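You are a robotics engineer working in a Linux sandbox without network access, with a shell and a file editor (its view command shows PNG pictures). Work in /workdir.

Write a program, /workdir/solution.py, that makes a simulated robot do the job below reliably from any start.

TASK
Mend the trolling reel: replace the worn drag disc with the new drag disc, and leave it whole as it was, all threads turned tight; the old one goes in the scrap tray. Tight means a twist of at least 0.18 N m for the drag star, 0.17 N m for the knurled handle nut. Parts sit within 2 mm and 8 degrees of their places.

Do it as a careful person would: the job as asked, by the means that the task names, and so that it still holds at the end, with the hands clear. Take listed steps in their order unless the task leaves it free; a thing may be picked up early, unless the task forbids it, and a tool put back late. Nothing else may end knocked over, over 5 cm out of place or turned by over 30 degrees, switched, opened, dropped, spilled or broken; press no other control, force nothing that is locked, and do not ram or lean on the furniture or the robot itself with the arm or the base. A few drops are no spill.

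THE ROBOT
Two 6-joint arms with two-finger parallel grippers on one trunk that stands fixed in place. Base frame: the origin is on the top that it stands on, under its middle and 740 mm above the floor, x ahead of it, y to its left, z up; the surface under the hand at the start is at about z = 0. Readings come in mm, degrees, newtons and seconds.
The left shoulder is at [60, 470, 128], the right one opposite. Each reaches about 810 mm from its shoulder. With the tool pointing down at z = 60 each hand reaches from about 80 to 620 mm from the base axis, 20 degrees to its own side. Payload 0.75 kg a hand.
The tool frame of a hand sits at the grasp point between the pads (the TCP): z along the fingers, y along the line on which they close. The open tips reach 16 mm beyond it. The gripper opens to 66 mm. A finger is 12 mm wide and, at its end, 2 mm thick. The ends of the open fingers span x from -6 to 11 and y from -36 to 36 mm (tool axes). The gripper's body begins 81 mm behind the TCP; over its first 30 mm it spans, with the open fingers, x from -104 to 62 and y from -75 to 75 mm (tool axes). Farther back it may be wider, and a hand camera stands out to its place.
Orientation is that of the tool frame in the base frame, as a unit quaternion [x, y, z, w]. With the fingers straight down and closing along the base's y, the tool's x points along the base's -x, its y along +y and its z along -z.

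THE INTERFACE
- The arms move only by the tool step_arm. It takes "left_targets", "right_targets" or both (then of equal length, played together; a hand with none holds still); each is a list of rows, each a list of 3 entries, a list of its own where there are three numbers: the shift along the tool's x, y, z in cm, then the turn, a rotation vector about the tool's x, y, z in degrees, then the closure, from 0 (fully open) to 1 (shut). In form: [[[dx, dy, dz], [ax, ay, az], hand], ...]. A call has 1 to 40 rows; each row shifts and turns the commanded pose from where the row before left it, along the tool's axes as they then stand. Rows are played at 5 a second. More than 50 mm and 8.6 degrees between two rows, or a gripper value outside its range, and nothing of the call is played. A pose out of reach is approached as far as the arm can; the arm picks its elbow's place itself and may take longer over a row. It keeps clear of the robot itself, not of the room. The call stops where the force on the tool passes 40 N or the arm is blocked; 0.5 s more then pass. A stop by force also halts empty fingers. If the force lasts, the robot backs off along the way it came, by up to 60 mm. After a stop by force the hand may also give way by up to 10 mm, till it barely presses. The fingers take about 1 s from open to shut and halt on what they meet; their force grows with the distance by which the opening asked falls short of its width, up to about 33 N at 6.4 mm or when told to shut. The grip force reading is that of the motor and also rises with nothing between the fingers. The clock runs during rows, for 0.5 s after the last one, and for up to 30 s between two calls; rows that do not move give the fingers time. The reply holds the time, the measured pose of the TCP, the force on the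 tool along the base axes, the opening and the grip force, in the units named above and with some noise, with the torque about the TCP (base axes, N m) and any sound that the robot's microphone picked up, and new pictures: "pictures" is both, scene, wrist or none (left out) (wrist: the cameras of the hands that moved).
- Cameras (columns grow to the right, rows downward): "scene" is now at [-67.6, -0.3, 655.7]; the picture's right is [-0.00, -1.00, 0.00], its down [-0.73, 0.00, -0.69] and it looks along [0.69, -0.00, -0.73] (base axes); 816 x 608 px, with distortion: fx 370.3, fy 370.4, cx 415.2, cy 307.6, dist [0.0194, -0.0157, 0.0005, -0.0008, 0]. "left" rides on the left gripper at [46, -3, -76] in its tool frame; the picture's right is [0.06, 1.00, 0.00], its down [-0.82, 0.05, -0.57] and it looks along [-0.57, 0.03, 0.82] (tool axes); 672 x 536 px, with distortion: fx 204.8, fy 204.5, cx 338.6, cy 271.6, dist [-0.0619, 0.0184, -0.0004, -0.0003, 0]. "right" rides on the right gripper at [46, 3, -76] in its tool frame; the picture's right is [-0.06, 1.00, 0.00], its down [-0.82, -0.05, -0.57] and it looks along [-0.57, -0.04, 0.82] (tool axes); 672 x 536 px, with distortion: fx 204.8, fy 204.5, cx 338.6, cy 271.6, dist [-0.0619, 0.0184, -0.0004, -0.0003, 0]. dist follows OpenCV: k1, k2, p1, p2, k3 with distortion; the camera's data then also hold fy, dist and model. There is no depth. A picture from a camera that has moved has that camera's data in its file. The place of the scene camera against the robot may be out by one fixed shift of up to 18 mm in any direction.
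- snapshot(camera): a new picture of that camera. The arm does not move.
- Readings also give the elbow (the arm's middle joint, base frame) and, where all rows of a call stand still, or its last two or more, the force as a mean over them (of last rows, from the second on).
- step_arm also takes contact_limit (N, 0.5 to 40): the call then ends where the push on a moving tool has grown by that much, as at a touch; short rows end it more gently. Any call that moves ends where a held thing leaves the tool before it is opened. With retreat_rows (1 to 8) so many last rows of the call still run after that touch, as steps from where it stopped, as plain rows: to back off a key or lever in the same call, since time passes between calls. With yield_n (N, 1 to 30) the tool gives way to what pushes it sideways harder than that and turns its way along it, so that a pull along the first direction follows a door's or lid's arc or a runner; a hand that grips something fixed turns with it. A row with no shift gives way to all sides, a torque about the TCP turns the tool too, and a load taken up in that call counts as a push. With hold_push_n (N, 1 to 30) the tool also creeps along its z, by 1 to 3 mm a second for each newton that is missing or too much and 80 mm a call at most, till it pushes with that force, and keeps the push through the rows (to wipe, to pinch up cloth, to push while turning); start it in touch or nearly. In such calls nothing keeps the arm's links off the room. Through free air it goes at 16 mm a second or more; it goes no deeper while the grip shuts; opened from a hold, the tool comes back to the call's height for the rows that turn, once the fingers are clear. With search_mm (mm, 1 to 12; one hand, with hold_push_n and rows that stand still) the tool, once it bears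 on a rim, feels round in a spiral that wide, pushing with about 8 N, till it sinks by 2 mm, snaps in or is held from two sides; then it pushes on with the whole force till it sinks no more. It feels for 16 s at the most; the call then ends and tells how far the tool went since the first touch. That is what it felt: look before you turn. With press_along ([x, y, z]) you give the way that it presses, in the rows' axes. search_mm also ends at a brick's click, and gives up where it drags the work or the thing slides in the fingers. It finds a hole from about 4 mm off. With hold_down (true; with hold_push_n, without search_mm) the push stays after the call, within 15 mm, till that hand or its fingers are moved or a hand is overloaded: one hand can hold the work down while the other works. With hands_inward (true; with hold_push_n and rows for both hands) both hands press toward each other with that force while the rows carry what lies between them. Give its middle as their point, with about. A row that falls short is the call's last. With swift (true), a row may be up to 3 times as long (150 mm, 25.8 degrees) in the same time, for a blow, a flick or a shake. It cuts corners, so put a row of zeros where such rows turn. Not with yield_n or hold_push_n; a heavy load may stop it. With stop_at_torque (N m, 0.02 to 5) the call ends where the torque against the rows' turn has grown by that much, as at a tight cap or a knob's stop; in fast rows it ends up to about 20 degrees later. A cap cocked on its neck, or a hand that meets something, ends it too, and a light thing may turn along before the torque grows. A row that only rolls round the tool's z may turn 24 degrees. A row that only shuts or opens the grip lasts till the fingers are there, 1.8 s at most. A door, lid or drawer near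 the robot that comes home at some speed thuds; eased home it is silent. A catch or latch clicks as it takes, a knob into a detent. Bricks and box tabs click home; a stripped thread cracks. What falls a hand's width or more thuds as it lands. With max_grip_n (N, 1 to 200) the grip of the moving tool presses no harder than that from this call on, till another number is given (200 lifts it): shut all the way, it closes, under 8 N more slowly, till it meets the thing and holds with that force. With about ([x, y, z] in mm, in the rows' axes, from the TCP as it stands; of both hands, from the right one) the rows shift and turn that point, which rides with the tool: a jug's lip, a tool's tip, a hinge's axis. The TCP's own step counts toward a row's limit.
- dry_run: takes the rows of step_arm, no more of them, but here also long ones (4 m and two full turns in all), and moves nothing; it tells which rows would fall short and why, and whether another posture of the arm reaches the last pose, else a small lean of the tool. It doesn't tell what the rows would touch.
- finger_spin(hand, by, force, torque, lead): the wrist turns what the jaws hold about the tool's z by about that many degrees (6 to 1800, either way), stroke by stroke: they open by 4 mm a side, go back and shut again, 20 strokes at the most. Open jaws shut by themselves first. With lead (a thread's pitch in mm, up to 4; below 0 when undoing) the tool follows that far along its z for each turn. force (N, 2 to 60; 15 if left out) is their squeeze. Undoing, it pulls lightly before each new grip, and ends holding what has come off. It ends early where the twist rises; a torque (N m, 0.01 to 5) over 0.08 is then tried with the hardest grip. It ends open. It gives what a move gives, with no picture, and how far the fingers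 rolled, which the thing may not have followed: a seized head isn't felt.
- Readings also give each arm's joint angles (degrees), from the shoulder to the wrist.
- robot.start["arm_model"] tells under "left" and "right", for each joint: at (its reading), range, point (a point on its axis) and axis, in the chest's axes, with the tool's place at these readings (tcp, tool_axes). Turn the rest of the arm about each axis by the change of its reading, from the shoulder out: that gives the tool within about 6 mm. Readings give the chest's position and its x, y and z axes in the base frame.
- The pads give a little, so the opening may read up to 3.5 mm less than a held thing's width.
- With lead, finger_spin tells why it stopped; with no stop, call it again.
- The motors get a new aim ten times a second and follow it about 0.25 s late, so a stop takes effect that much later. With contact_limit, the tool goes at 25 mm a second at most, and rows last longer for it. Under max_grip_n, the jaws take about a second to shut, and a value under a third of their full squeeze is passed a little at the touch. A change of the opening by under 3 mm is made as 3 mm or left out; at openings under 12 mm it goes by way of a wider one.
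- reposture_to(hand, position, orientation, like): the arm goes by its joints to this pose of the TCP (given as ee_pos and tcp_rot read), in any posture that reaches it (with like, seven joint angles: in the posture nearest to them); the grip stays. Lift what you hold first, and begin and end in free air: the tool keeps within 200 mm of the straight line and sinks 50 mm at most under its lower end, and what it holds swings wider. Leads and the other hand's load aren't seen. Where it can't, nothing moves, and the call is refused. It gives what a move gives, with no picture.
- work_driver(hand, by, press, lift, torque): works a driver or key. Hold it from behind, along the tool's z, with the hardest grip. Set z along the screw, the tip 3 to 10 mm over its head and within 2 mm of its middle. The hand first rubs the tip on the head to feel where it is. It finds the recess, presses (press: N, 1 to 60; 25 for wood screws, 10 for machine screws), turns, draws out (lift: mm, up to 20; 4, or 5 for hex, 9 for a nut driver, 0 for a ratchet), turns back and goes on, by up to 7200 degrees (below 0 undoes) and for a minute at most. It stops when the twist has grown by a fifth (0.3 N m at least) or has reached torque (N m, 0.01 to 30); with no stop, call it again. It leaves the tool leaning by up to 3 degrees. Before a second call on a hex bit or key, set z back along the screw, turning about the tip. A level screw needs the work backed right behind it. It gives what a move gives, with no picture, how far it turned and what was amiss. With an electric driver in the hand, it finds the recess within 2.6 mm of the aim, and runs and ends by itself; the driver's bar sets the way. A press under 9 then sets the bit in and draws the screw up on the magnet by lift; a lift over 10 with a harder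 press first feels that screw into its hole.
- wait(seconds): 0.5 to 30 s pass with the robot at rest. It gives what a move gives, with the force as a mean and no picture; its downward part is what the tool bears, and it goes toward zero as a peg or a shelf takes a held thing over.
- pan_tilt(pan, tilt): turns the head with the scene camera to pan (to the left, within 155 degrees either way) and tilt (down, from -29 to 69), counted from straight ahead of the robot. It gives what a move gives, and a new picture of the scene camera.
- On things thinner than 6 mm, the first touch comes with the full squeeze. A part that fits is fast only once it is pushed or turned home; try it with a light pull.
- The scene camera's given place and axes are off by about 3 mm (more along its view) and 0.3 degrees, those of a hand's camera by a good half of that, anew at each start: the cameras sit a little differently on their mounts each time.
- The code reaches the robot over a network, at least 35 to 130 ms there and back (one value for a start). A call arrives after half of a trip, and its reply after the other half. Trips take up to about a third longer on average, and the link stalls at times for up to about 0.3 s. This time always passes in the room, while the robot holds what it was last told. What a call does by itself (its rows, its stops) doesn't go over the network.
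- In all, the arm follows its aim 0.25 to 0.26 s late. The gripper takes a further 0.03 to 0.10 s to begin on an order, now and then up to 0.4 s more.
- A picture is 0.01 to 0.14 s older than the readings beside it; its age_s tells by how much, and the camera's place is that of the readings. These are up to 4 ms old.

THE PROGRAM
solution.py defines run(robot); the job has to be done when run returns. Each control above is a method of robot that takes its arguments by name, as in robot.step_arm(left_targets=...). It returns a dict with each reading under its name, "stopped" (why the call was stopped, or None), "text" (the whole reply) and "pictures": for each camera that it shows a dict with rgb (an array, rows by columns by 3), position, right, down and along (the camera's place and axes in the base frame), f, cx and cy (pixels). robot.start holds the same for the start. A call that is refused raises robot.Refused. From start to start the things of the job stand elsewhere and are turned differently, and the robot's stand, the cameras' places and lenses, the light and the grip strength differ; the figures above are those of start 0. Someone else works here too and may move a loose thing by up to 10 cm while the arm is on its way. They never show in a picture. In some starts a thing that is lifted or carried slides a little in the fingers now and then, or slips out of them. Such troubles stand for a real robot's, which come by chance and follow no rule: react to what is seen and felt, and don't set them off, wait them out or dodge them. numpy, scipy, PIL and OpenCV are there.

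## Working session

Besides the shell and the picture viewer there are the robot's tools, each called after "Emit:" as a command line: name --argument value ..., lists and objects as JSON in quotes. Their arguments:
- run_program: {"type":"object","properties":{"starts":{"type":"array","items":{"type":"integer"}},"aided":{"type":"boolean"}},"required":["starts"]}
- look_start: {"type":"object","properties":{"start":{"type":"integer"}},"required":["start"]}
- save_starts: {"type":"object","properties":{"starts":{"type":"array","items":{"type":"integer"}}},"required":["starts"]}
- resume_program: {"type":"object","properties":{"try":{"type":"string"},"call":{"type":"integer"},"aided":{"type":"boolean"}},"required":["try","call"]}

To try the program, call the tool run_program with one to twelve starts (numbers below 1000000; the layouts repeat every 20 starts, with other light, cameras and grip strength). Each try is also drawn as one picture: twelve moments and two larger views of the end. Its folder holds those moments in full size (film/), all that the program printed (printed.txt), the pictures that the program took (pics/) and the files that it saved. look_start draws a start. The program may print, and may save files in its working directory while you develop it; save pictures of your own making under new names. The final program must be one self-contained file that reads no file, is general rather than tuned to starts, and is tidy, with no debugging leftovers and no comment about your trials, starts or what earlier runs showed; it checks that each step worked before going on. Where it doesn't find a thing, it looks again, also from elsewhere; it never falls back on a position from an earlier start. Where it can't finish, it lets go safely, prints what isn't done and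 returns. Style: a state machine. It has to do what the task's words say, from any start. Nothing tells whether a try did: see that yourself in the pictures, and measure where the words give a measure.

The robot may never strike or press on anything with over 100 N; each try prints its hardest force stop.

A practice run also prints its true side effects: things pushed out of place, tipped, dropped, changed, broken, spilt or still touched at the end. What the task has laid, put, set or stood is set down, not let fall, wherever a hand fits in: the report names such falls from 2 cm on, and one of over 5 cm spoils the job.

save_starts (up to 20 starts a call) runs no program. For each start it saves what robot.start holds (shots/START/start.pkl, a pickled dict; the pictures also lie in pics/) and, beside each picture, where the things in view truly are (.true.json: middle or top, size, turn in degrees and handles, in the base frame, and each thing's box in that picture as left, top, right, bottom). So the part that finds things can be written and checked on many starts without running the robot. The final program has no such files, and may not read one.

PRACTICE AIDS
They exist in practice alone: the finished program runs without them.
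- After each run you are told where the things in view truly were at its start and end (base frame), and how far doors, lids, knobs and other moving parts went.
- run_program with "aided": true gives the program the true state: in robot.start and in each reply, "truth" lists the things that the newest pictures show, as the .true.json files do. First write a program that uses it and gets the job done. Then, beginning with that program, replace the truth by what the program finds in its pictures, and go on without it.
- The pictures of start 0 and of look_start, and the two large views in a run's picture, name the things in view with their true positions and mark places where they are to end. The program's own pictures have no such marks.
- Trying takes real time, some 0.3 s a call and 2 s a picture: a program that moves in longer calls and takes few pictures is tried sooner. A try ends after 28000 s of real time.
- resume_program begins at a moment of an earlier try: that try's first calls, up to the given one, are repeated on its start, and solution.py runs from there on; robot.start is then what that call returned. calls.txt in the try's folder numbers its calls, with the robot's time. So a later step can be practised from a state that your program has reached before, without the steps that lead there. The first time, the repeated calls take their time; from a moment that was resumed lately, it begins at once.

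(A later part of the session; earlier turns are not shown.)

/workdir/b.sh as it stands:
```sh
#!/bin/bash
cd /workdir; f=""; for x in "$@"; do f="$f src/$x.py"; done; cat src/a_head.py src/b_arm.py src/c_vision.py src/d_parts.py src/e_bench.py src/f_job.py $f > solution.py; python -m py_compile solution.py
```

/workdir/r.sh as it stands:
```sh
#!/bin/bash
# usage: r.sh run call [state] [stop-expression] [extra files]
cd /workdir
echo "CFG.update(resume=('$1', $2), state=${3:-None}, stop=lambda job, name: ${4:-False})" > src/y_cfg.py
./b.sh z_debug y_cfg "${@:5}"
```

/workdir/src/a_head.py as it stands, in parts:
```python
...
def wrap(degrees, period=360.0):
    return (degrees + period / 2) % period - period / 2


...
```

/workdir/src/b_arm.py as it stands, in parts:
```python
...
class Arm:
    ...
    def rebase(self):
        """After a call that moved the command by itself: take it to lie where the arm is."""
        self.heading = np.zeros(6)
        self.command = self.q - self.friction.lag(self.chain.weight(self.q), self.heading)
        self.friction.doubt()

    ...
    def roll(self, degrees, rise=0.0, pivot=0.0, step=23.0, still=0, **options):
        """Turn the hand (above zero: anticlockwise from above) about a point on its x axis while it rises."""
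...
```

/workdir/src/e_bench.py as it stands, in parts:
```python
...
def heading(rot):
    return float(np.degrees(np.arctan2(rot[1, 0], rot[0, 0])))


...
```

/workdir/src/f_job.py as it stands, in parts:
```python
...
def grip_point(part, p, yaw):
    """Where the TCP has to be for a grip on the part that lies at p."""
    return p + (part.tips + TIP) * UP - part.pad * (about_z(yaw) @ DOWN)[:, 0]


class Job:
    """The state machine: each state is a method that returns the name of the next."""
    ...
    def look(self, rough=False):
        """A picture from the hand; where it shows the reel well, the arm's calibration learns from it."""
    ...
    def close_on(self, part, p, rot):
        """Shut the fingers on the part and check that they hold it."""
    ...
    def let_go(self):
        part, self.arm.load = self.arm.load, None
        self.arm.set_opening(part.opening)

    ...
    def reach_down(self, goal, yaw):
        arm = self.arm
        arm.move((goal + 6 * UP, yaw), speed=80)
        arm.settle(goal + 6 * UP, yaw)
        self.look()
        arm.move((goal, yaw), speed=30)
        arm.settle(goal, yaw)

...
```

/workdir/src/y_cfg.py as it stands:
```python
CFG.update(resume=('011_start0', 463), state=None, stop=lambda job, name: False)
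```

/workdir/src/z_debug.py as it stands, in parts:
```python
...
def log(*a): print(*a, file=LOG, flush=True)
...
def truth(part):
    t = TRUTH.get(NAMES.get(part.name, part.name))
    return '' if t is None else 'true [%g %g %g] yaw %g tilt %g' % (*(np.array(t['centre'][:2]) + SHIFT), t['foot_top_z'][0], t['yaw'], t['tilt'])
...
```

```bash
cd /workdir; cat runs/013_start0/log.txt | cut -c1-200 | awk '/^total|^None|^\[|^crack/{printf " | %s\n",$0;next}{printf "%s%s", (prev?"\n":""), $0; prev=0} !/roll/{print ""}' | sed 's/lean \[[^]]*\]//' 
```

```text
== screw drag star [left] call 463 t 0
  roll -20 p [296.6 219.3 154.8]  yaw 93.5 w 39.9 f [-1.9  0.6  7.5] tw -0.12 | total 20 None
  roll -20 p [297.8 218.8 154.2]  yaw 73.6 w 39.9 f [-1.5 -0.3  6.2] tw -0.17 | total 40 None
  roll -20 p [298.8 218.4 154.2]  yaw 53.8 w 39.9 f [-1.9  0.3  5.6] tw -0.14 | total 60 None
  roll -20 p [299.5 217.8 154. ]  yaw 33.4 w 39.9 f [-0.9 -0.9  6.3] tw -0.18 | total 80 None
  roll -20 p [300.  216.8 154. ]  yaw 13.8 w 39.9 f [-2.9  0.1  5.3] tw -0.20 | total 100 None
  roll -20 p [300.  215.8 154.2]  yaw -6.4 w 39.9 f [-3.7  1.4  5.2] tw -0.17 | total 120 None
  roll -20 p [300.  214.9 154. ]  yaw -26.2 w 39.9 f [-3.2  1.9  4.8] tw -0.15 | total 140 None
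  roll -20 p [299.5 214.  154.1]  yaw -46.2 w 39.9 f [-3.7  2.2  4.7] tw -0.14 | total 160 None
  roll -20 p [298.7 213.4 154.2]  yaw -65.9 w 39.9 f [-0.7 -0.   7.9] tw -0.21 | total 180 None
  roll -20 p [297.5 213.  153.9]  yaw -85.8 w 39.9 f [ 0.3 -1.3 11.2] tw -0.22 | total 200 None
  roll -20 p [296.7 213.1 154. ]  yaw -106.1 w 39.9 f [ 2.8 -4.5 12.6] tw -0.16 | total 220 None
  roll -20 p [295.5 213.5 153.8]  yaw -126.0 w 39.9 f [ 2.7 -4.  12.2] tw -0.21 | total 240 None
  roll -20 p [294.9 214.1 154.1]  yaw -146.0 w 39.9 f [ 2.7 -4.1 12.3] tw -0.20 | total 260 None
  roll -20 p [294.4 215.1 154.1]  yaw -166.2 w 39.6 f [ 3.5 -4.9 13.2] tw -0.15 | total 280 None
  roll -20 p [294.2 216.2 153.9]  yaw -186.5 w 39.6 f [ 3.3 -5.1 12.3] tw -0.12 | total 300 None
  roll -20 p [294.6 217.2 153.9]  yaw -206.3 w 39.6 f [-0.1 -1.1  9.1] tw -0.15 | total 320 None
  pull False p [294.6 217.2 154. ]  yaw -206.4 w 39.6 f [ 7.6 -7.6  3.1] tw 0.05
    reel #0 at [ -2.6  -0.1 154. ] innov [ 0.2  0.3 -0.1] [-0.2  0.1  0.2] sd 0.6
true [300 200 136] yaw 34 tilt 0
  close True err [0.7 0.1 0.4] p [296.9 219.1 154.8]  yaw 92.9 w 39.6 f [ 2.5 -1.3  1.4] tw 0.12
  roll -20 p [298.1 218.8 155. ]  yaw 73.2 w 39.3 f [-0.1  1.1 -0.1] tw -0.10 | total 340 None
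  roll -20 p [298.8 218.3 155.1]  yaw 53.2 w 39.3 f [-3.   3.2 -0.1] tw -0.15 | total 360 None
  roll -20 p [299.5 217.7 155. ]  yaw 33.3 w 39.3 f [-2.8  3.  -0.1] tw -0.14 | total 380 None
  roll -20 p [300.2 216.9 154.9]  yaw 13.1 w 39.3 f [-2.5  2.2  0.1] tw -0.13 | total 400 None
  roll -20 p [300.3 215.7 154.7]  yaw -6.5 w 39.3 f [-4.6  5.2  0.1] tw -0.18 | total 420 None
  roll -20 p [300.  214.7 154.8]  yaw -26.7 w 38.9 f [-4.1  4.7  0. ] tw -0.12 | total 440 None
  roll -20 p [299.5 213.8 154.7]  yaw -46.4 w 38.9 f [0.1 0.4 0.1] tw -0.17 | total 460 None
  roll -20 p [298.7 213.2 154.8]  yaw -66.4 w 38.9 f [ 1.5 -0.7  2.3] tw -0.19 | total 480 None
  roll -20 p [297.5 212.8 154.7]  yaw -86.3 w 38.9 f [ 1.2 -0.6  2.4] tw -0.18 | total 500 None
  roll -20 p [296.5 212.8 154.7]  yaw -106.2 w 38.9 f [ 1.1 -0.3  2.3] tw -0.15 | total 520 None
  roll -20 p [295.6 213.3 154.6]  yaw -126.3 w 38.9 f [ 2.5 -2.   3.9] tw -0.21 | total 540 None
  roll -20 p [294.6 214.  154.6]  yaw -146.5 w 38.9 f [ 3.4 -3.5  5.1] tw -0.13 | total 560 None
  roll -20 p [294.2 215.  154.6]  yaw -166.4 w 38.9 f [ 1.9 -1.8  4.2] tw -0.16 | total 580 None
  roll -20 p [294.2 216.2 154.4]  yaw -186.4 w 38.9 f [ 3.2 -4.1  6.1] tw -0.16 | total 600 None
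  roll -20 p [294.3 217.  154.5]  yaw -206.8 w 38.9 f [ 4.2 -4.3  6.1] tw -0.20 | total 620 None
  pull False p [294.3 217.2 154.5]  yaw -206.9 w 38.9 f [ 5.2 -7.   1.6] tw 0.10
    reel #1 at [ -1.9   1.4 154.7] innov [ 0.1  0.4 -0.1] [-0.1  0.1  0. ] sd 0.6
true [300 200 135] yaw 93 tilt 0
  close True err [ 0.7 -0.   0. ] p [297.  219.  154.2]  yaw 92.2 w 39.3 f [-2.1  3.3 -1.2] tw 0.11
  roll -20 p [298.1 218.9 154.2]  yaw 72.4 w 39.3 f [-1.8  2.5  0.1] tw -0.15 | total 640 None
  roll -20 p [298.8 218.5 154.4]  yaw 52.3 w 39.3 f [-5.2  5.1 -0.6] tw -0.12 | total 660 None
  roll -20 p [299.8 217.7 154.3]  yaw 32.5 w 38.9 f [-4.4  4.1 -0.7] tw -0.16 | total 680 None
  roll -20 p [300.1 216.8 154.4]  yaw 12.7 w 38.9 f [-1.9  2.   0.1] tw -0.15 | total 700 None
  roll -20 p [300.2 215.6 154.2]  yaw -7.4 w 38.9 f [-4.5  5.4 -0. ] tw -0.13 | total 720 None
  roll -20 p [299.8 214.6 154.3]  yaw -27.0 w 38.9 f [-3.9  4.7 -0.2] tw -0.18 | total 740 None
  roll -20 p [299.3 213.9 154.1]  yaw -47.1 w 38.9 f [-3.4  5.1 -0.4] tw -0.13 | total 760 None
  roll -20 p [298.4 213.1 154.2]  yaw -66.9 w 38.9 f [-1.6  2.6 -0.2] tw -0.16 | total 780 None
  roll -20 p [297.5 212.8 154.3]  yaw -87.2 w 38.9 f [-1.6  3.   0.1] tw -0.19 | total 800 None
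  roll -20 p [296.3 212.9 154.1]  yaw -107.4 w 38.9 f [ 0.1 -0.   1.3] tw -0.14 | total 820 None
  roll -20 p [295.4 213.2 154.1]  yaw -126.9 w 38.9 f [ 2.3 -2.1  2.1] tw -0.17 | total 840 None
  roll -20 p [294.6 214.  153.9]  yaw -146.9 w 38.9 f [ 4.6 -4.1  4. ] tw -0.19 | total 860 None
  roll -20 p [294.  215.1 154.1]  yaw -167.3 w 38.9 f [ 4.  -4.1  4.1] tw -0.18 | total 880 None
  roll -20 p [294.  216.2 154.1]  yaw -187.3 w 38.9 f [ 0.7 -0.   1.1] tw -0.15 | total 900 None
  pull False p [294.  216.4 154.3]  yaw -187.5 w 38.9 f [ 4.9 -8.3  1.2] tw 0.18
    reel #2 at [ -2.3   0.5 154.3] innov [-0.1  0.1 -0.2] [-0.1 -0.1  0. ] sd 0.7
true [300 200 134] yaw 172 tilt 0
  close True err [ 0.6  0.3 -0.2] p [295.9 219.1 154.1]  yaw 112.8 w 38.9 f [ 1.3 -0.1 -2.7] tw 0.11
  roll -20 p [296.9 219.1 154.2]  yaw 93.2 w 38.9 f [ 0.3  1.2 -1.3] tw -0.15 | total 920 None
  roll -20 p [298.2 219.1 154.2]  yaw 73.2 w 38.9 f [-2.   2.9 -4.1] tw -0.16 | total 940 None
  roll -20 p [298.9 218.6 154.1]  yaw 53.2 w 38.9 f [-2.6  2.5 -4.3] tw -0.16 | total 960 None
  roll -20 p [299.8 217.7 154.1]  yaw 33.1 w 38.9 f [-1.7  2.  -3.9] tw -0.14 | total 980 None
  roll -20 p [300.1 216.9 154.3]  yaw 13.4 w 38.6 f [-2.8  2.8 -4.6] tw -0.11 | total 1000 None
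  roll -20 p [300.2 215.7 154.3]  yaw -6.5 w 38.6 f [-4.1  5.  -6.2] tw -0.20 | total 1020 None
  roll -20 p [299.7 214.7 154.4]  yaw -26.7 w 38.6 f [-4.3  5.1 -5.8] tw -0.17 | total 1040 None
  roll -20 p [299.4 213.7 154.5]  yaw -46.7 w 38.6 f [-3.5  4.5 -4.8] tw -0.19 | total 1060 None
  roll -20 p [298.3 213.1 154.4]  yaw -66.7 w 38.6 f [-1.1  2.  -3.6] tw -0.09 | total 1080 None
  roll -20 p [297.3 212.8 154.1]  yaw -86.3 w 38.6 f [ 1.9 -0.7 -2.5] tw -0.16 | total 1100 None
  roll -20 p [296.3 212.9 154.1]  yaw -106.4 w 38.6 f [ 2.1 -1.6 -1.6] tw -0.30 | total 1120 None
  roll -20 p [295.1 213.3 154.1]  yaw -126.3 w 38.6 f [ 2.3 -2.6 -1.6] tw -0.44 | total 1140 None
  roll -0 p [295.1 213.3 154.2]  yaw -126.8 w 38.6 f [ 2.  -2.4 -2.3] tw -0.34 | None
  roll -0 p [295.1 213.3 154.2]  yaw -127.2 w 38.6 f [ 1.6 -1.4 -4.4] tw -0.35 | None
  roll -0 p [295.2 213.3 154.2]  yaw -127.8 w 38.6 f [-0.  -0.4 -3.5] tw -0.36 | None
  roll -0 p [295.1 213.4 154.1]  yaw -128.3 w 38.6 f [ 3.5 -4.  -1.7] tw -0.34 | None
  roll -0 p [295.  213.4 154.1]  yaw -128.8 w 38.6 f [ 4.2 -4.7 -1.7] tw -0.38 | None
  roll -0 p [295.  213.4 154.1]  yaw -129.3 w 38.6 f [ 3.8 -5.1 -1.6] tw -0.36 | None
  roll -0 p [295.  213.5 154.2]  yaw -129.8 w 38.6 f [ 4.2 -4.7 -1.3] tw -0.38 | None
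  roll -0 p [295.  213.5 154.2]  yaw -130.3 w 38.6 f [ 4.  -4.9 -1.2] tw -0.39 | None
  roll -0 p [294.9 213.5 154.1]  yaw -130.8 w 38.6 f [ 3.8 -4.8 -1.6] tw -0.37 | None
  roll -0 p [294.9 213.5 154.1]  yaw -131.3 w 38.6 f [ 4.2 -5.  -1.1] tw -0.44 | None
  roll -0 p [294.9 213.5 154.2]  yaw -131.7 w 38.6 f [ 4.  -4.7 -1.1] tw -0.40 | None
  roll -0 p [294.8 213.6 154.2]  yaw -132.2 w 38.6 f [ 4.2 -4.9 -1.1] tw -0.43 | None
  roll -0 p [294.8 213.6 154.2]  yaw -132.6 w 38.6 f [ 0.7 -1.2 -3.3] tw -0.45 | None
  roll -0 p [294.8 213.7 154.1]  yaw -133.1 w 38.6 f [ 4.  -4.8 -1.3] tw -0.42 | None
  roll -0 p [294.8 213.6 154.1]  yaw -133.5 w 38.6 f [ 4.2 -5.1 -1. ] tw -0.42 | None
  roll -0 p [294.8 213.6 154.2]  yaw -133.9 w 38.6 f [ 2.  -1.9 -4.6] tw -0.38 | None
  roll -0 p [294.7 213.7 154.2]  yaw -134.4 w 38.6 f [ 4.1 -5.  -1. ] tw -0.47 | None
  roll -0 p [294.7 213.7 154.2]  yaw -134.9 w 38.6 f [ 3.8 -4.7 -2. ] tw -0.48 | None
  roll -0 p [294.7 213.7 154.2]  yaw -135.3 w 38.6 f [ 2.4 -2.4 -2.3] tw -0.51 | None
  roll -0 p [294.6 213.8 154.2]  yaw -135.8 w 38.6 f [ 2.5 -2.8 -2.4] tw -0.45 | None
  roll -0 p [294.7 213.8 154.2]  yaw -136.6 w 38.6 f [ 3.7 -4.8 -1.2] tw -0.50 | None
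  roll -0 p [294.7 213.8 154.2]  yaw -137.0 w 38.6 f [ 4.  -5.1 -1.2] tw -0.46 | None
  roll -0 p [294.7 213.8 154.1]  yaw -137.4 w 38.6 f [ 4.1 -5.2 -1.1] tw -0.39 | None
  roll -0 p [294.6 213.8 154.2]  yaw -137.8 w 38.6 f [ 4.3 -4.9 -1.1] tw -0.43 | None
  roll -0 p [294.6 213.9 154.3]  yaw -138.6 w 38.6 f [ 0.2 -1.  -2.7] tw -0.54 | None
    reel #3 at [ -1.8  -2.1 154.3] innov [ 0.6  0.  -0.3] [-0.   0.2 -0.1] sd 0.6
true [300 200 134] yaw -79 tilt 0
END call 570 t 804.0
```

```bash
cd /workdir; cat > src/x8.py <<'E'
def screw(self):
    arm, part = self.arm, self.part
    arm.rebase()
    for i in range(32):
        arm.roll(-2, 0, part.pad, still=3); log(arm.reply.get('heard'), [k for k in arm.reply if 'left' not in k and 'right' not in k] if i == 0 else '')
        if i % 4 == 3: self.look(); log(truth(part))
        if 'heard' in arm.reply['text']: break
    self.look(); log(truth(part))
Job.screw = screw
E
mkdir -p runs/013_start0/ck; cp runs/011_start0/ck/463.pkl runs/013_start0/ck/570.pkl; ./r.sh 013_start0 570 None False x8; grep -n "tw\|twist" runs/00[4-7]*/printed.txt runs/00[4-7]*/log.txt 2>/dev/null | head -40 | cut -c1-200
```

```text
runs/004_start0/log.txt:2:cal t 5.1 p [300.52 200.52 213.21] err [ 0.52  0.52 -1.79] tilt [-0.01 -0.  ] yaw -90.2 w 66.0 f [ 2.7 -3.5  4.1] tw -0.11 lag [ 0.23 -0.1  -0.34 -0.01  0.02  0.12] 
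runs/004_start0/log.txt:4:cal t 6.9 p [319.42 290.32 215.44] err [-0.58  0.32  0.44] tilt [ 0.32 -0.06] yaw -60.1 w 66.0 f [ 7.8 -5.5  2.9] tw 0.12 lag [ 0.36  0.53 -0.25 -0.15 -0.04 -0.28] 
runs/004_start0/log.txt:6:cal t 9.4 p [248.85 290.1  230.98] err [-1.15  0.1   0.98] tilt [-0.27 -0.39] yaw 0.1 w 66.0 f [ 6.3 -4.7  3.4] tw 0.12 lag [-0.28  0.17 -0.41 -0.14 -0.14 -0.46] 
runs/004_start0/log.txt:8:cal t 11.3 p [239.72 150.62 214.52] err [-0.28  0.62 -0.48] tilt [0.11 0.19] yaw 0.3 w 66.0 f [-4.5  9.4 -5.1] tw 0.11 lag [-0.08 -0.2   0.69 -0.21 -0.18  0.02] 
runs/004_start0/log.txt:10:cal t 14.0 p [300.51 198.9  215.48] err [ 0.51 -1.1   0.48] tilt [0.15 0.01] yaw 69.8 w 66.0 f [-5.3  5.9 -3.2] tw 0.14 lag [ 0.42 -0.03  0.37 -0.41  0.15 -0.36] 
runs/004_start0/log.txt:12:cal t 16.9 p [299.25 199.1  207.49] err [-0.75 -0.9   2.49] tilt [ 0.02 -0.22] yaw -0.1 w 66.0 f [ 2.7 -5.1  2.6] tw -0.10 lag [ 0.22  0.65 -0.75 -0.22  0.4   0.26] 
runs/004_start0/log.txt:18:hover t 19.4 p [300.35 200.36 193.17] err [0.35 0.36 1.17] tilt [0.25 0.04] yaw -0.1 w 39.9 f [ 0.7 -1.9  4.4] tw -0.15 lag [ 0.38 -0.26 -0.61 -0.28  0.27  0.19] 
runs/004_start0/log.txt:19:settled t 22.3 p [299.72 200.19 191.91] err [-0.28  0.19 -0.09] tilt [-0.09  0.04] yaw -0.0 w 39.9 f [-3.4  2.4 -1.2] tw 0.00 lag [ 0.12  0.3  -0.07 -0.2   0.35 -0.03] 
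runs/004_start0/log.txt:21:down t 23.8 p [299.88 200.24 171.11] err [-0.12  0.24  0.11] tilt [ 0.05 -0.14] yaw 0.0 w 39.9 f [ 0.1 -0.3  3.5] tw -0.04 lag [ 0.08 -0.31 -0.43 -0.14  0.13 -0.05] 
runs/004_start0/log.txt:22:settled t 23.8 p [299.88 200.24 171.11] err [-0.12  0.24  0.11] tilt [ 0.05 -0.14] yaw 0.0 w 39.9 f [ 0.1 -0.3  3.5] tw -0.04 lag [ 0.08 -0.31 -0.43 -0.14  0.13 -0.05] 
runs/004_start0/log.txt:24:shut t 25.3 p [300.42 199.86 170.77] err [ 0.42 -0.14 -0.23] tilt [ 0.19 -0.18] yaw -0.0 w 24.1 f [ 0.85 -0.78  5.54] tw 0.01 lag [ 0.1  -0.26 -0.41 -0.23 -0.05 -0.03] 
runs/004_start0/log.txt:25:spin t 102.1 p [299.79 198.94 166.76] err [-0.21 -1.06 -4.24] tilt [-0.76 -0.43] yaw 125.9 w 66.0 f [-0.6  -0.27 -0.66] tw -0.07 lag [ -0.19   0.2   -0.2    0.64  -0.33 125.
runs/004_start0/log.txt:31:spin t 135.6 p [300.32 199.44 166.59] err [ 0.32 -0.56 -4.41] tilt [-1.33 -1.09] yaw 126.8 w 24.4 f [ 0.2 -2.9  1.9] tw 0.10 lag [ -0.78   0.15  -0.09   1.52  -0.45 125.51] 
runs/005_start0/log.txt:2:cal t 5.1 p [301.05 201.01 214.38] err [ 1.05  1.01 -0.62] tilt [0.18 0.11] yaw -90.0 w 66.0 f [ 1.5 -2.1  4.1] tw -0.11 lag [ 0.24 -0.17 -0.52 -0.15  0.08  0.45] 
runs/005_start0/log.txt:4:cal t 6.9 p [319.64 290.44 214.62] err [-0.36  0.44 -0.38] tilt [ 0.17 -0.43] yaw -60.1 w 66.0 f [ 7.9 -5.4  3. ] tw 0.14 lag [ 0.08  0.46 -0.15 -0.06 -0.32 -0.48] 
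runs/005_start0/log.txt:6:cal t 9.4 p [249.28 290.56 229.93] err [-0.72  0.56 -0.07] tilt [-0.46 -0.1 ] yaw 0.1 w 66.0 f [ 6.3 -4.7  3.4] tw 0.12 lag [-0.38  0.33 -0.43 -0.22 -0.13 -0.45] 
runs/005_start0/log.txt:8:cal t 11.3 p [239.15 150.65 213.99] err [-0.85  0.65 -1.01] tilt [-0.07  0.14] yaw 0.1 w 66.0 f [-4.5  9.4 -5.1] tw 0.11 lag [-0.18 -0.26  0.8   0.   -0.26 -0.2 ] 
runs/005_start0/log.txt:10:cal t 14.0 p [299.66 198.72 215.49] err [-0.34 -1.28  0.49] tilt [ 0.08 -0.2 ] yaw 69.8 w 66.0 f [-5.1  5.7 -3.1] tw 0.14 lag [ 0.29 -0.23  0.63 -0.24 -0.33 -0.4 ] 
runs/005_start0/log.txt:12:cal t 16.9 p [299.5  200.42 207.34] err [-0.5   0.42  2.34] tilt [-0.03  0.05] yaw -0.2 w 66.0 f [ 0.8 -3.1  4.8] tw -0.11 lag [ 0.22  0.14 -0.72  0.    0.48  0.26] 
runs/005_start0/log.txt:18:settled t 27.9 p [299.39 200.17 192.07] err [-0.61  0.17  0.07] tilt [-0.08  0.1 ] yaw -190.0 w 36.0 f [-2.3  3.  -4.2] tw -0.07 lag [ 0.3   0.22  0.56 -0.19  0.03  0.47] 
runs/005_start0/log.txt:20:down t 29.4 p [299.68 200.48 171.35] err [-0.32  0.48  0.35] tilt [ 0.17 -0.18] yaw -190.2 w 36.0 f [ 0.7 -1.7  3.7] tw -0.10 lag [ 0.03 -0.54 -0.15 -0.17  0.07  0.24] 
runs/005_start0/log.txt:21:settled t 30.4 p [299.95 199.98 171.16] err [-0.05 -0.02  0.16] tilt [ 0.13 -0.21] yaw -189.8 w 36.0 f [-4.8  5.3 -2.2] tw 0.10 lag [ 0.04 -0.39  0.64 -0.12  0.05 -0.14] 
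runs/005_start0/log.txt:23:shut t 31.7 p [300.23 200.05 171.14] err [0.23 0.05 0.14] tilt [ 0.18 -0.18] yaw -189.8 w 23.8 f [-4.38  5.06 -0.7 ] tw 0.01 lag [ 0.03 -0.38  0.62 -0.18  0.05 -0.14] 
runs/005_start0/log.txt:24:roll t 33.2 p [299.97 200.47 171.29] err [-0.03  0.47  0.29] tilt [ 0.13 -0.07] yaw -90.2 w 23.4 f [-5.9  7.5  0.8] tw 0.12 lag [ 0.04 -0.39  0.68 -0.22  0.11 -0.56] 
runs/005_start0/log.txt:25:roll t 35.0 p [299.59 200.14 171.47] err [-0.41  0.14  0.47] tilt [0.09 0.  ] yaw 9.5 w 23.4 f [-2.4  3.8 -1.8] tw 0.14 lag [ 0.13 -0.34  0.65 -0.24  0.16 -0.72] 
runs/005_start0/log.txt:26:roll t 36.6 p [300.17 199.56 171.83] err [ 0.17 -0.44  0.83] tilt [ 0.14 -0.14] yaw 109.6 w 23.4 f [-4.4  6.4 -4.3] tw 0.08 lag [ 0.09 -0.28  0.58 -0.18  0.03 -0.72] 
runs/005_start0/log.txt:29:pull t 37.9 p [300.1  199.47 171.85] err [ 0.1  -0.53  0.85] tilt [-0.18  0.15] yaw 109.6 w 23.4 f [-6.78  5.91 -7.84] tw -0.11 lag [ 0.05 -0.12  0.91 -0.13 -0.41  0.14] 
runs/005_start0/log.txt:30:opened t 40.9 p [299.62 199.2  171.81] err [-0.38 -0.8   0.81] tilt [-0.3   0.09] yaw 109.4 w 36.3 f [ 0.73 -1.67  0.42] tw -0.09 lag [ 0.06  0.8  -0.52  0.16  0.54  0.18] 
runs/005_start0/log.txt:31:back t 45.2 p [299.93 200.18 171.98] err [-0.07  0.18 -0.22] tilt [0.04 0.  ] yaw -190.1 w 36.3 f [ 0.2  0.4 -3.8] tw 0.12 lag [-0.19  0.14  0.68 -0.33 -0.12 -0.37] 
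runs/005_start0/log.txt:32:shut t 46.4 p [299.56 199.82 172.06] err [-0.44 -0.18 -0.14] tilt [-0.01 -0.06] yaw -190.1 w 23.4 f [-0.63  2.44 -1.1 ] tw 0.07 lag [-0.15  0.13  0.68 -0.25 -0.12 -0.36] 
runs/005_start0/log.txt:33:roll t 48.0 p [299.8  199.4  172.45] err [-0.2  -0.6   0.25] tilt [ 0.13 -0.11] yaw -90.7 w 23.4 f [-1.   2.2 -2.3] tw 0.14 lag [-0.09  0.14  0.67 -0.31 -0.25 -0.85] 
runs/005_start0/log.txt:34:roll t 49.5 p [300.32 199.96 172.88] err [ 0.32 -0.04  0.68] tilt [0.06 0.09] yaw 9.4 w 23.4 f [ 0.8  1.9 -0.2] tw 0.14 lag [-0.17  0.24  0.54 -0.4  -0.03 -0.84] 
runs/005_start0/log.txt:35:roll t 51.1 p [299.86 200.15 173.22] err [-0.14  0.15  1.02] tilt [-0.09  0.19] yaw 109.6 w 23.4 f [-3.4  4.4 -4.4] tw 0.12 lag [-0.16  0.28  0.5  -0.35  0.15 -0.65] 
runs/005_start0/log.txt:38:pull t 52.4 p [299.85 200.14 173.22] err [-0.15  0.14  1.02] tilt [-0.09  0.2 ] yaw 109.4 w 23.4 f [ 0.3  -1.21 -8.01] tw -0.14 lag [ 0.3   0.87  0.96 -0.41 -0.44  0.3 ] 
runs/005_start0/log.txt:39:opened t 54.6 p [299.55 199.95 173.6 ] err [-0.45 -0.05  1.4 ] tilt [ 0.03 -0.23] yaw 109.5 w 35.6 f [ 7.4  -8.19  2.17] tw 0.14 lag [ 0.24  0.5  -0.22 -0.2   0.09 -0.38] 
runs/005_start0/log.txt:40:back t 61.9 p [300.15 199.92 173.66] err [ 0.15 -0.08  0.26] tilt [ 0.08 -0.07] yaw -190.0 w 35.6 f [ 2.6 -1.8  3.8] tw -0.06 lag [-0.25 -0.41 -0.35 -0.17  0.29  0.36] 
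runs/005_start0/log.txt:41:shut t 63.2 p [300.37 200.13 173.5 ] err [0.37 0.13 0.1 ] tilt [0.15 0.02] yaw -190.0 w 23.8 f [ 2.36 -1.44  5.49] tw -0.13 lag [-0.24 -0.39 -0.34 -0.28  0.27  0.38] 
runs/005_start0/log.txt:42:roll t 64.9 p [300.08 200.31 173.73] err [0.08 0.31 0.33] tilt [0.22 0.07] yaw -91.1 w 23.8 f [1.2 1.  3.3] tw 0.13 lag [-0.17 -0.45 -0.23 -0.37  0.22 -0.64] 
runs/005_start0/log.txt:43:roll t 66.5 p [299.75 200.09 173.74] err [-0.25  0.09  0.34] tilt [0.19 0.06] yaw 8.6 w 23.8 f [0.1 1.9 4. ] tw 0.12 lag [-0.12 -0.45 -0.16 -0.34  0.15 -0.9 ] 
runs/005_start0/log.txt:44:roll t 68.1 p [299.94 199.89 173.93] err [-0.06 -0.11  0.53] tilt [0.23 0.01] yaw 108.7 w 23.8 f [-0.9  4.1 -1.7] tw 0.14 lag [-0.13 -0.43 -0.14 -0.33  0.05 -0.73] 
```

Emit:
resume_program --try "013_start0" --call 570 --aided true

```text
start 0: the program ran to its end; ended at 849 s after 41 calls; force stops 0; side effects: reel star is still touched; picture: runs/014_start0/film.png
truly, at the start (base frame, mm): new drag disc middle [262.0, 64.0, 19.0], turned -88.0 degrees; drag spring stack middle [300.0, 200.0, 118.0], turned -90.0 degrees; crank handle middle [300.0, 200.0, 160.0], turned -90.0 degrees; gear cover middle [300.0, 200.0, 99.0], turned -90.0 degrees; drag star middle [300.0, 200.0, 138.0], turned -90.0 degrees; knurled handle nut middle [300.0, 200.0, 160.0], turned -90.0 degrees; scrap tray top [372.0, -72.0, 4.0], turned -106.0 degrees; white stand middle [262.0, 64.0, 8.0], turned -88.0 degrees; leaflet middle [613.0, 183.0, 133.0], turned -98.0 degrees
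truly, at the end (base frame, mm): drag spring stack middle [300.0, 200.0, 118.0], turned -93.0 degrees; crank handle middle [260.0, 396.0, 15.0], turned 0.0 degrees; gear cover middle [300.0, 200.0, 100.0], turned -90.0 degrees; drag star middle [300.0, 200.0, 138.0], turned -139.0 degrees; knurled handle nut middle [261.0, 346.0, 8.0], turned -131.0 degrees; worn drag disc middle [375.0, -70.0, 7.0], turned -89.0 degrees; scrap tray top [372.0, -72.0, 4.0], turned -106.0 degrees; white stand middle [262.0, 64.0, 8.0], turned -88.0 degrees; leaflet middle [613.0, 183.0, 133.0], turned -98.0 degrees; scrap tray middle [372.0, -72.0, 11.0], turned -106.0 degrees
```

```bash
cd /workdir; cat runs/014_start0/log.txt | grep -v "^None *$\|reel #" | sed 's/lean \[[^]]*\]//' | cut -c1-200
```

```text
== screw drag star [left] call 570 t 0
  roll -2 p [294.6 213.8 154.2]  yaw -140.3 w 38.6 f [ 1.8 -2.4 -2.4] tw -0.52
None ['stopped', 'text', 'time', 'chest position', 'chest axes', 'head pan, tilt', 'truth', 'pictures']
  roll -2 p [294.5 213.9 154.2]  yaw -142.5 w 38.6 f [ 3.5 -4.9 -1.2] tw -0.57
  roll -2 p [294.5 214.  154.2]  yaw -144.1 w 38.6 f [ 3.5 -5.2 -1. ] tw -0.60
  roll -2 p [294.5 214.  154.2]  yaw -146.2 w 38.6 f [ 3.2 -4.8 -1.1] tw -0.60
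true [300 200 134] yaw -86 tilt 0
  roll -2 p [294.4 214.2 154.2]  yaw -148.4 w 38.6 f [ 2.1 -4.3 -1.5] tw -0.62
  roll -2 p [294.2 214.2 154.2]  yaw -150.1 w 38.6 f [-0.8 -1.2 -3.2] tw -0.70
  roll -2 p [294.4 214.4 154.2]  yaw -152.0 w 38.6 f [-1.  -0.9 -3.3] tw -0.68
  roll -2 p [294.4 214.5 154.2]  yaw -153.9 w 38.6 f [-0.8 -0.7 -3. ] tw -0.75
true [300 200 134] yaw -94 tilt 0
  roll -2 p [294.3 214.6 154.1]  yaw -155.8 w 38.6 f [-0.6 -1.3 -2.8] tw -0.83
  roll -2 p [294.3 214.7 154.1]  yaw -157.9 w 38.6 f [ 0.6 -2.7 -2.4] tw -0.90
  roll -2 p [294.3 214.7 154.2]  yaw -159.4 w 38.6 f [ 1.  -3.1 -2.4] tw -0.95
  roll -2 p [294.3 214.9 154.1]  yaw -161.4 w 38.6 f [ 1.  -2.9 -2.1] tw -1.01
true [300 200 134] yaw -101 tilt 0
  roll -2 p [294.  214.9 154.1]  yaw -163.4 w 38.6 f [ 2.7 -5.  -1.3] tw -0.96
  roll -2 p [293.9 214.9 154.2]  yaw -165.5 w 38.6 f [ 1.4 -4.6 -1.6] tw -1.08
  roll -2 p [293.9 215.  154.2]  yaw -167.2 w 38.6 f [ 2.7 -5.5 -0.3] tw -1.06
  roll -2 p [294.  215.2 154.2]  yaw -169.5 w 38.6 f [ 2.5 -5.7  0. ] tw -1.12
true [300 200 134] yaw -109 tilt 0
  roll -2 p [294.  215.3 154.2]  yaw -171.3 w 38.6 f [ 0.7 -4.4 -0.1] tw -1.12
  roll -2 p [294.1 215.6 154.2]  yaw -173.0 w 38.6 f [ 0.6 -3.4 -0.1] tw -1.26
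  roll -2 p [294.1 215.7 154.2]  yaw -175.0 w 38.6 f [-1.8 -1.8  0.1] tw -1.27
  roll -2 p [294.1 215.8 154.3]  yaw -176.8 w 38.6 f [-3.1  0.1 -1. ] tw -1.27
true [300 200 134] yaw -117 tilt 0
  roll -2 p [294.  216.  154.2]  yaw -178.9 w 38.6 f [ 3.2 -7.   1.1] tw -1.35
  roll -2 p [294.  216.2 154.3]  yaw -180.2 w 38.6 f [ 0.3 -2.9  0.2] tw -1.41
  roll -2 p [294.1 216.2 154.3]  yaw -182.3 w 38.6 f [ 3.7 -7.8  0.7] tw -1.47
  roll -2 p [294.1 216.2 154.2]  yaw -184.4 w 38.6 f [-4.7  0.9 -1.6] tw -1.47
true [300 200 134] yaw -124 tilt 0
  roll -2 p [294.1 216.4 154.2]  yaw -186.1 w 38.6 f [-3.2  0.5 -1.1] tw -1.50
  roll -2 p [294.1 216.5 154.2]  yaw -188.0 w 38.6 f [ 3.5 -6.2  0.4] tw -1.58
  roll -2 p [294.1 216.5 154.2]  yaw -189.8 w 38.6 f [-1.8 -1.3  0. ] tw -1.65
  roll -2 p [294.1 216.7 154.2]  yaw -191.9 w 38.6 f [ 0.8 -5.1 -0. ] tw -1.71
true [300 200 134] yaw -132 tilt 0
  roll -2 p [294.2 216.8 154.2]  yaw -193.6 w 38.6 f [-0.4 -3.6  0.1] tw -1.73
  roll -2 p [294.3 217.1 154.3]  yaw -195.7 w 38.6 f [-0.6 -3.9  0. ] tw -1.79
  roll -2 p [294.3 217.2 154.3]  yaw -197.9 w 38.6 f [ 1.6 -7.2  0.6] tw -1.85
  roll -2 p [294.3 217.2 154.3]  yaw -199.1 w 38.6 f [-2.1 -1.3  0. ] tw -1.88
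true [300 200 134] yaw -139 tilt 0
true [300 200 134] yaw -139 tilt 0
END call 611 t 849.1
```

```bash
cd /workdir; cat > src/x9.py <<'E'
def undo(self, p, rot):
    arm, part = self.arm, self.part
    yaw = wrap(heading(rot), 60) if part.period else 0.
    goal = grip_point(part, p, yaw)
    self.reach_down(goal, yaw); self.close_on(part, p, rot)
    for sign, n in ((-1, 3), (1, 16), (-1, 20)):
        for i in range(n):
            arm.roll(sign * (1.5 if i < 3 else 4), 0, part.pad * bool(part.period), still=3)
        self.look(); log(truth(part))
    raise Halt
Job.undo = undo
E
./r.sh 010_start0 113 None False x9
```

```text
(no output)
```

Emit:
resume_program --try "010_start0" --call 113 --aided true

```text
start 0: the program ran to its end; ended at 254 s after 53 calls; force stops 0; side effects: reel star is still touched; picture: runs/015_start0/film.png
truly, at the start (base frame, mm): new drag disc middle [262.0, 64.0, 19.0], turned -88.0 degrees; drag spring stack middle [300.0, 200.0, 118.0], turned -90.0 degrees; crank handle middle [300.0, 200.0, 160.0], turned -90.0 degrees; gear cover middle [300.0, 200.0, 99.0], turned -90.0 degrees; drag star middle [300.0, 200.0, 138.0], turned -90.0 degrees; knurled handle nut middle [300.0, 200.0, 160.0], turned -90.0 degrees; scrap tray top [372.0, -72.0, 4.0], turned -106.0 degrees; white stand middle [262.0, 64.0, 8.0], turned -88.0 degrees; leaflet middle [613.0, 183.0, 133.0], turned -98.0 degrees
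truly, at the end (base frame, mm): new drag disc middle [262.0, 64.0, 19.0], turned -88.0 degrees; drag spring stack middle [300.0, 200.0, 118.0], turned -90.0 degrees; crank handle middle [260.0, 396.0, 15.0], turned 0.0 degrees; gear cover middle [300.0, 200.0, 99.0], turned -90.0 degrees; drag star middle [300.0, 200.0, 138.0], turned -110.0 degrees; knurled handle nut middle [261.0, 346.0, 8.0], turned -131.0 degrees; scrap tray top [372.0, -72.0, 4.0], turned -106.0 degrees; white stand middle [262.0, 64.0, 8.0], turned -88.0 degrees; leaflet middle [613.0, 183.0, 133.0], turned -98.0 degrees; scrap tray middle [372.0, -72.0, 11.0], turned -106.0 degrees
```

```bash
cd /workdir; cat runs/015_start0/log.txt | grep -v "^None *$\|reel #" | sed 's/lean \[[^]]*\]//; s/p \[[^]]*\]//; s/f \[[^]]*\]//' | cut -c1-200 | paste - - - ; ./r.sh 010_start0 16 None False x9
```

```text
== take_off drag star [left] call 113 t 0	  close True err [ 0.5  0.4 -0.2]   yaw -30.0 w 40.3  tw -0.03	  roll -2   yaw -31.0 w 40.3  tw -0.19
  roll -2   yaw -32.4 w 40.3  tw -0.21	  roll -2   yaw -34.2 w 40.3  tw -0.16	true [300 200 134] yaw -94 tilt 0
  roll 2   yaw -33.5 w 40.3  tw 0.19	  roll 2   yaw -32.0 w 40.3  tw 0.18	  roll 2   yaw -30.6 w 40.3  tw 0.20
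  roll 4   yaw -26.6 w 40.3  tw 0.20	  roll 4   yaw -22.5 w 40.3  tw 0.21	  roll 4   yaw -18.6 w 40.3  tw 0.22
  roll 4   yaw -14.5 w 40.3  tw 0.20	  roll 4   yaw -10.4 w 40.3  tw 0.19	  roll 4   yaw -6.6 w 40.3  tw 0.15
  roll 4   yaw -2.3 w 40.3  tw 0.16	  roll 4   yaw 1.7 w 40.3  tw 0.13	  roll 4   yaw 5.3 w 40.3  tw 0.16
  roll 4   yaw 9.7 w 40.3  tw 0.12	  roll 4   yaw 13.6 w 40.3  tw 0.14	  roll 4   yaw 17.7 w 40.3  tw 0.17
  roll 4   yaw 21.6 w 40.3  tw 0.17	true [300 200 134] yaw -39 tilt 0	  roll -2   yaw 20.9 w 40.3  tw -0.14
  roll -2   yaw 19.6 w 40.3  tw -0.18	  roll -2   yaw 18.0 w 40.3  tw -0.17	  roll -4   yaw 14.0 w 40.3  tw -0.18
  roll -4   yaw 9.8 w 40.3  tw -0.17	  roll -4   yaw 6.0 w 39.9  tw -0.16	  roll -4   yaw 2.2 w 39.9  tw -0.19
  roll -4   yaw -1.7 w 39.9  tw -0.19	  roll -4   yaw -5.9 w 39.9  tw -0.21	  roll -4   yaw -10.1 w 39.9  tw -0.20
  roll -4   yaw -13.7 w 39.9  tw -0.21	  roll -4   yaw -17.6 w 39.9  tw -0.21	  roll -4   yaw -22.3 w 39.9  tw -0.15
  roll -4   yaw -25.9 w 39.9  tw -0.22	  roll -4   yaw -29.8 w 39.9  tw -0.24	  roll -4   yaw -34.0 w 39.9  tw -0.23
  roll -4   yaw -37.7 w 39.9  tw -0.22	  roll -4   yaw -41.8 w 39.9  tw -0.21	  roll -4   yaw -45.5 w 39.9  tw -0.33
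  roll -4   yaw -49.6 w 39.9  tw -0.36	true [300 200 134] yaw -110 tilt 0	END call 166 t 253.8
```

Emit:
resume_program --try "010_start0" --call 16 --aided true

```text
start 0: the program ran to its end; ended at 98 s after 57 calls; force stops 0; side effects: reel nut is still touched; picture: runs/016_start0/film.png
truly, at the start (base frame, mm): new drag disc middle [262.0, 64.0, 19.0], turned -88.0 degrees; drag spring stack middle [300.0, 200.0, 118.0], turned -90.0 degrees; crank handle middle [300.0, 200.0, 160.0], turned -90.0 degrees; gear cover middle [300.0, 200.0, 99.0], turned -90.0 degrees; drag star middle [300.0, 200.0, 138.0], turned -90.0 degrees; knurled handle nut middle [300.0, 200.0, 160.0], turned -90.0 degrees; scrap tray top [372.0, -72.0, 4.0], turned -106.0 degrees; white stand middle [262.0, 64.0, 8.0], turned -88.0 degrees; leaflet middle [613.0, 183.0, 133.0], turned -98.0 degrees
truly, at the end (base frame, mm): new drag disc middle [262.0, 64.0, 19.0], turned -88.0 degrees; drag spring stack middle [300.0, 200.0, 118.0], turned -90.0 degrees; crank handle middle [300.0, 200.0, 160.0], turned -90.0 degrees; gear cover middle [300.0, 200.0, 99.0], turned -90.0 degrees; drag star middle [300.0, 200.0, 138.0], turned -90.0 degrees; knurled handle nut middle [300.0, 200.0, 160.0], turned -95.0 degrees; scrap tray top [372.0, -72.0, 4.0], turned -106.0 degrees; white stand middle [262.0, 64.0, 8.0], turned -88.0 degrees; leaflet middle [613.0, 183.0, 133.0], turned -98.0 degrees; scrap tray middle [372.0, -72.0, 11.0], turned -106.0 degrees
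```

```bash
cd /workdir; cat runs/016_start0/log.txt | grep -v "^None *$\|reel #" | sed 's/lean \[[^]]*\]//; s/p \[[^]]*\]//; s/f \[[^]]*\]//' | cut -c1-200 | paste - - - 
```

```text
== take_off handle nut [left] call 16 t 0	  close True err [0.9 0.3 1.2]   yaw -0.0 w 24.1  tw 0.06	  roll -2   yaw -0.2 w 24.1  tw -0.22
  roll -2   yaw -2.2 w 24.1  tw -0.23	  roll -2   yaw -3.4 w 24.1  tw -0.31	true [300 200 152] yaw -93 tilt 0
  roll 2   yaw -3.2 w 24.1  tw 0.19	  roll 2   yaw -1.8 w 24.1  tw 0.23	  roll 2   yaw -0.1 w 24.1  tw 0.19
  roll 4   yaw 4.1 w 24.1  tw 0.14	  roll 4   yaw 7.8 w 24.1  tw 0.22	  roll 4   yaw 11.7 w 24.1  tw 0.21
  roll 4   yaw 15.8 w 24.1  tw 0.17	  roll 4   yaw 20.0 w 24.1  tw 0.14	  roll 4   yaw 23.8 w 24.1  tw 0.18
  roll 4   yaw 28.0 w 24.1  tw 0.11	  roll 4   yaw 32.0 w 24.1  tw 0.15	  roll 4   yaw 36.0 w 24.1  tw 0.17
  roll 4   yaw 39.9 w 24.1  tw 0.15	  roll 4   yaw 44.0 w 24.1  tw 0.15	  roll 4   yaw 47.9 w 24.1  tw 0.15
  roll 4   yaw 51.8 w 24.1  tw 0.15	true [300 200 152] yaw -38 tilt 0	  roll -2   yaw 51.3 w 24.1  tw -0.11
  roll -2   yaw 49.9 w 24.1  tw -0.14	  roll -2   yaw 48.3 w 24.1  tw -0.11	  roll -4   yaw 44.3 w 24.1  tw -0.10
  roll -4   yaw 40.5 w 24.1  tw -0.17	  roll -4   yaw 36.1 w 24.1  tw -0.15	  roll -4   yaw 32.2 w 24.1  tw -0.14
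  roll -4   yaw 28.2 w 24.1  tw -0.15	  roll -4   yaw 24.5 w 24.1  tw -0.17	  roll -4   yaw 20.4 w 24.1  tw -0.12
  roll -4   yaw 16.4 w 24.1  tw -0.14	  roll -4   yaw 12.3 w 24.1  tw -0.14	  roll -4   yaw 8.5 w 24.1  tw -0.21
  roll -4   yaw 4.2 w 24.1  tw -0.22	  roll -4   yaw 0.7 w 24.1  tw -0.24	  roll -4   yaw -3.4 w 24.1  tw -0.34
  roll -4   yaw -7.0 w 24.1  tw -0.30	  roll -4   yaw -11.5 w 23.8  tw -0.21	  roll -4   yaw -15.7 w 23.8  tw -0.24
  roll -4   yaw -19.4 w 23.4  tw -0.22	true [300 200 152] yaw -95 tilt 0	END call 73 t 98.1
```

```bash
cd /workdir; cat > src/x9.py <<'E'
def undo(self, p, rot):
    arm, part = self.arm, self.part
    for pad in (0.5, 3.0, 5.5):
        part.pad = pad
        yaw = 60.
        goal = grip_point(part, p, yaw)
        arm.roll(yaw - arm.yaw()); self.reach_down(goal, yaw); self.close_on(part, p, rot)
        log('PAD', pad)
        for i in range(24):
            arm.roll(-3, 0, pad, still=3)
            if i % 8 == 7: self.look(); log(truth(part))
        self.let_go()
    raise Halt
Job.undo = undo
E
./r.sh 010_start0 16 None False x9
```

```text
(no output)
```

Emit:
resume_program --try "010_start0" --call 16 --aided true

```text
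start 0: the program ran to its end; ended at 160 s after 112 calls; force stops 0; side effects: none; picture: runs/017_start0/film.png
truly, at the start (base frame, mm): new drag disc middle [262.0, 64.0, 19.0], turned -88.0 degrees; drag spring stack middle [300.0, 200.0, 118.0], turned -90.0 degrees; crank handle middle [300.0, 200.0, 160.0], turned -90.0 degrees; gear cover middle [300.0, 200.0, 99.0], turned -90.0 degrees; drag star middle [300.0, 200.0, 138.0], turned -90.0 degrees; knurled handle nut middle [300.0, 200.0, 160.0], turned -90.0 degrees; scrap tray top [372.0, -72.0, 4.0], turned -106.0 degrees; white stand middle [262.0, 64.0, 8.0], turned -88.0 degrees; leaflet middle [613.0, 183.0, 133.0], turned -98.0 degrees
truly, at the end (base frame, mm): new drag disc middle [262.0, 64.0, 19.0], turned -88.0 degrees; drag spring stack middle [300.0, 200.0, 118.0], turned -90.0 degrees; crank handle middle [300.0, 200.0, 160.0], turned -93.0 degrees; gear cover middle [300.0, 200.0, 99.0], turned -90.0 degrees; drag star middle [300.0, 200.0, 138.0], turned -90.0 degrees; knurled handle nut middle [300.0, 200.0, 160.0], turned -109.0 degrees; scrap tray top [372.0, -72.0, 4.0], turned -106.0 degrees; white stand middle [262.0, 64.0, 8.0], turned -88.0 degrees; leaflet middle [613.0, 183.0, 133.0], turned -98.0 degrees; scrap tray middle [372.0, -72.0, 11.0], turned -106.0 degrees
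  File "solution.py", line 1519, in undo
    arm.roll(-3, 0, pad, still=3)
    ~~~~~~~~^^^^^^^^^^^^^^^^^^^^^
  File "solution.py", line 1433, in g
    r = f(self, *a, **k); after(self, r, *a, **k); return r
  File "solution.py", line 398, in roll
    return self.step(rows, **options)
           ~~~~~~~~~^^^^^^^^^^^^^^^^^
  File "solution.py", line 322, in step
    raise Dropped
<run_path>.Dropped
```

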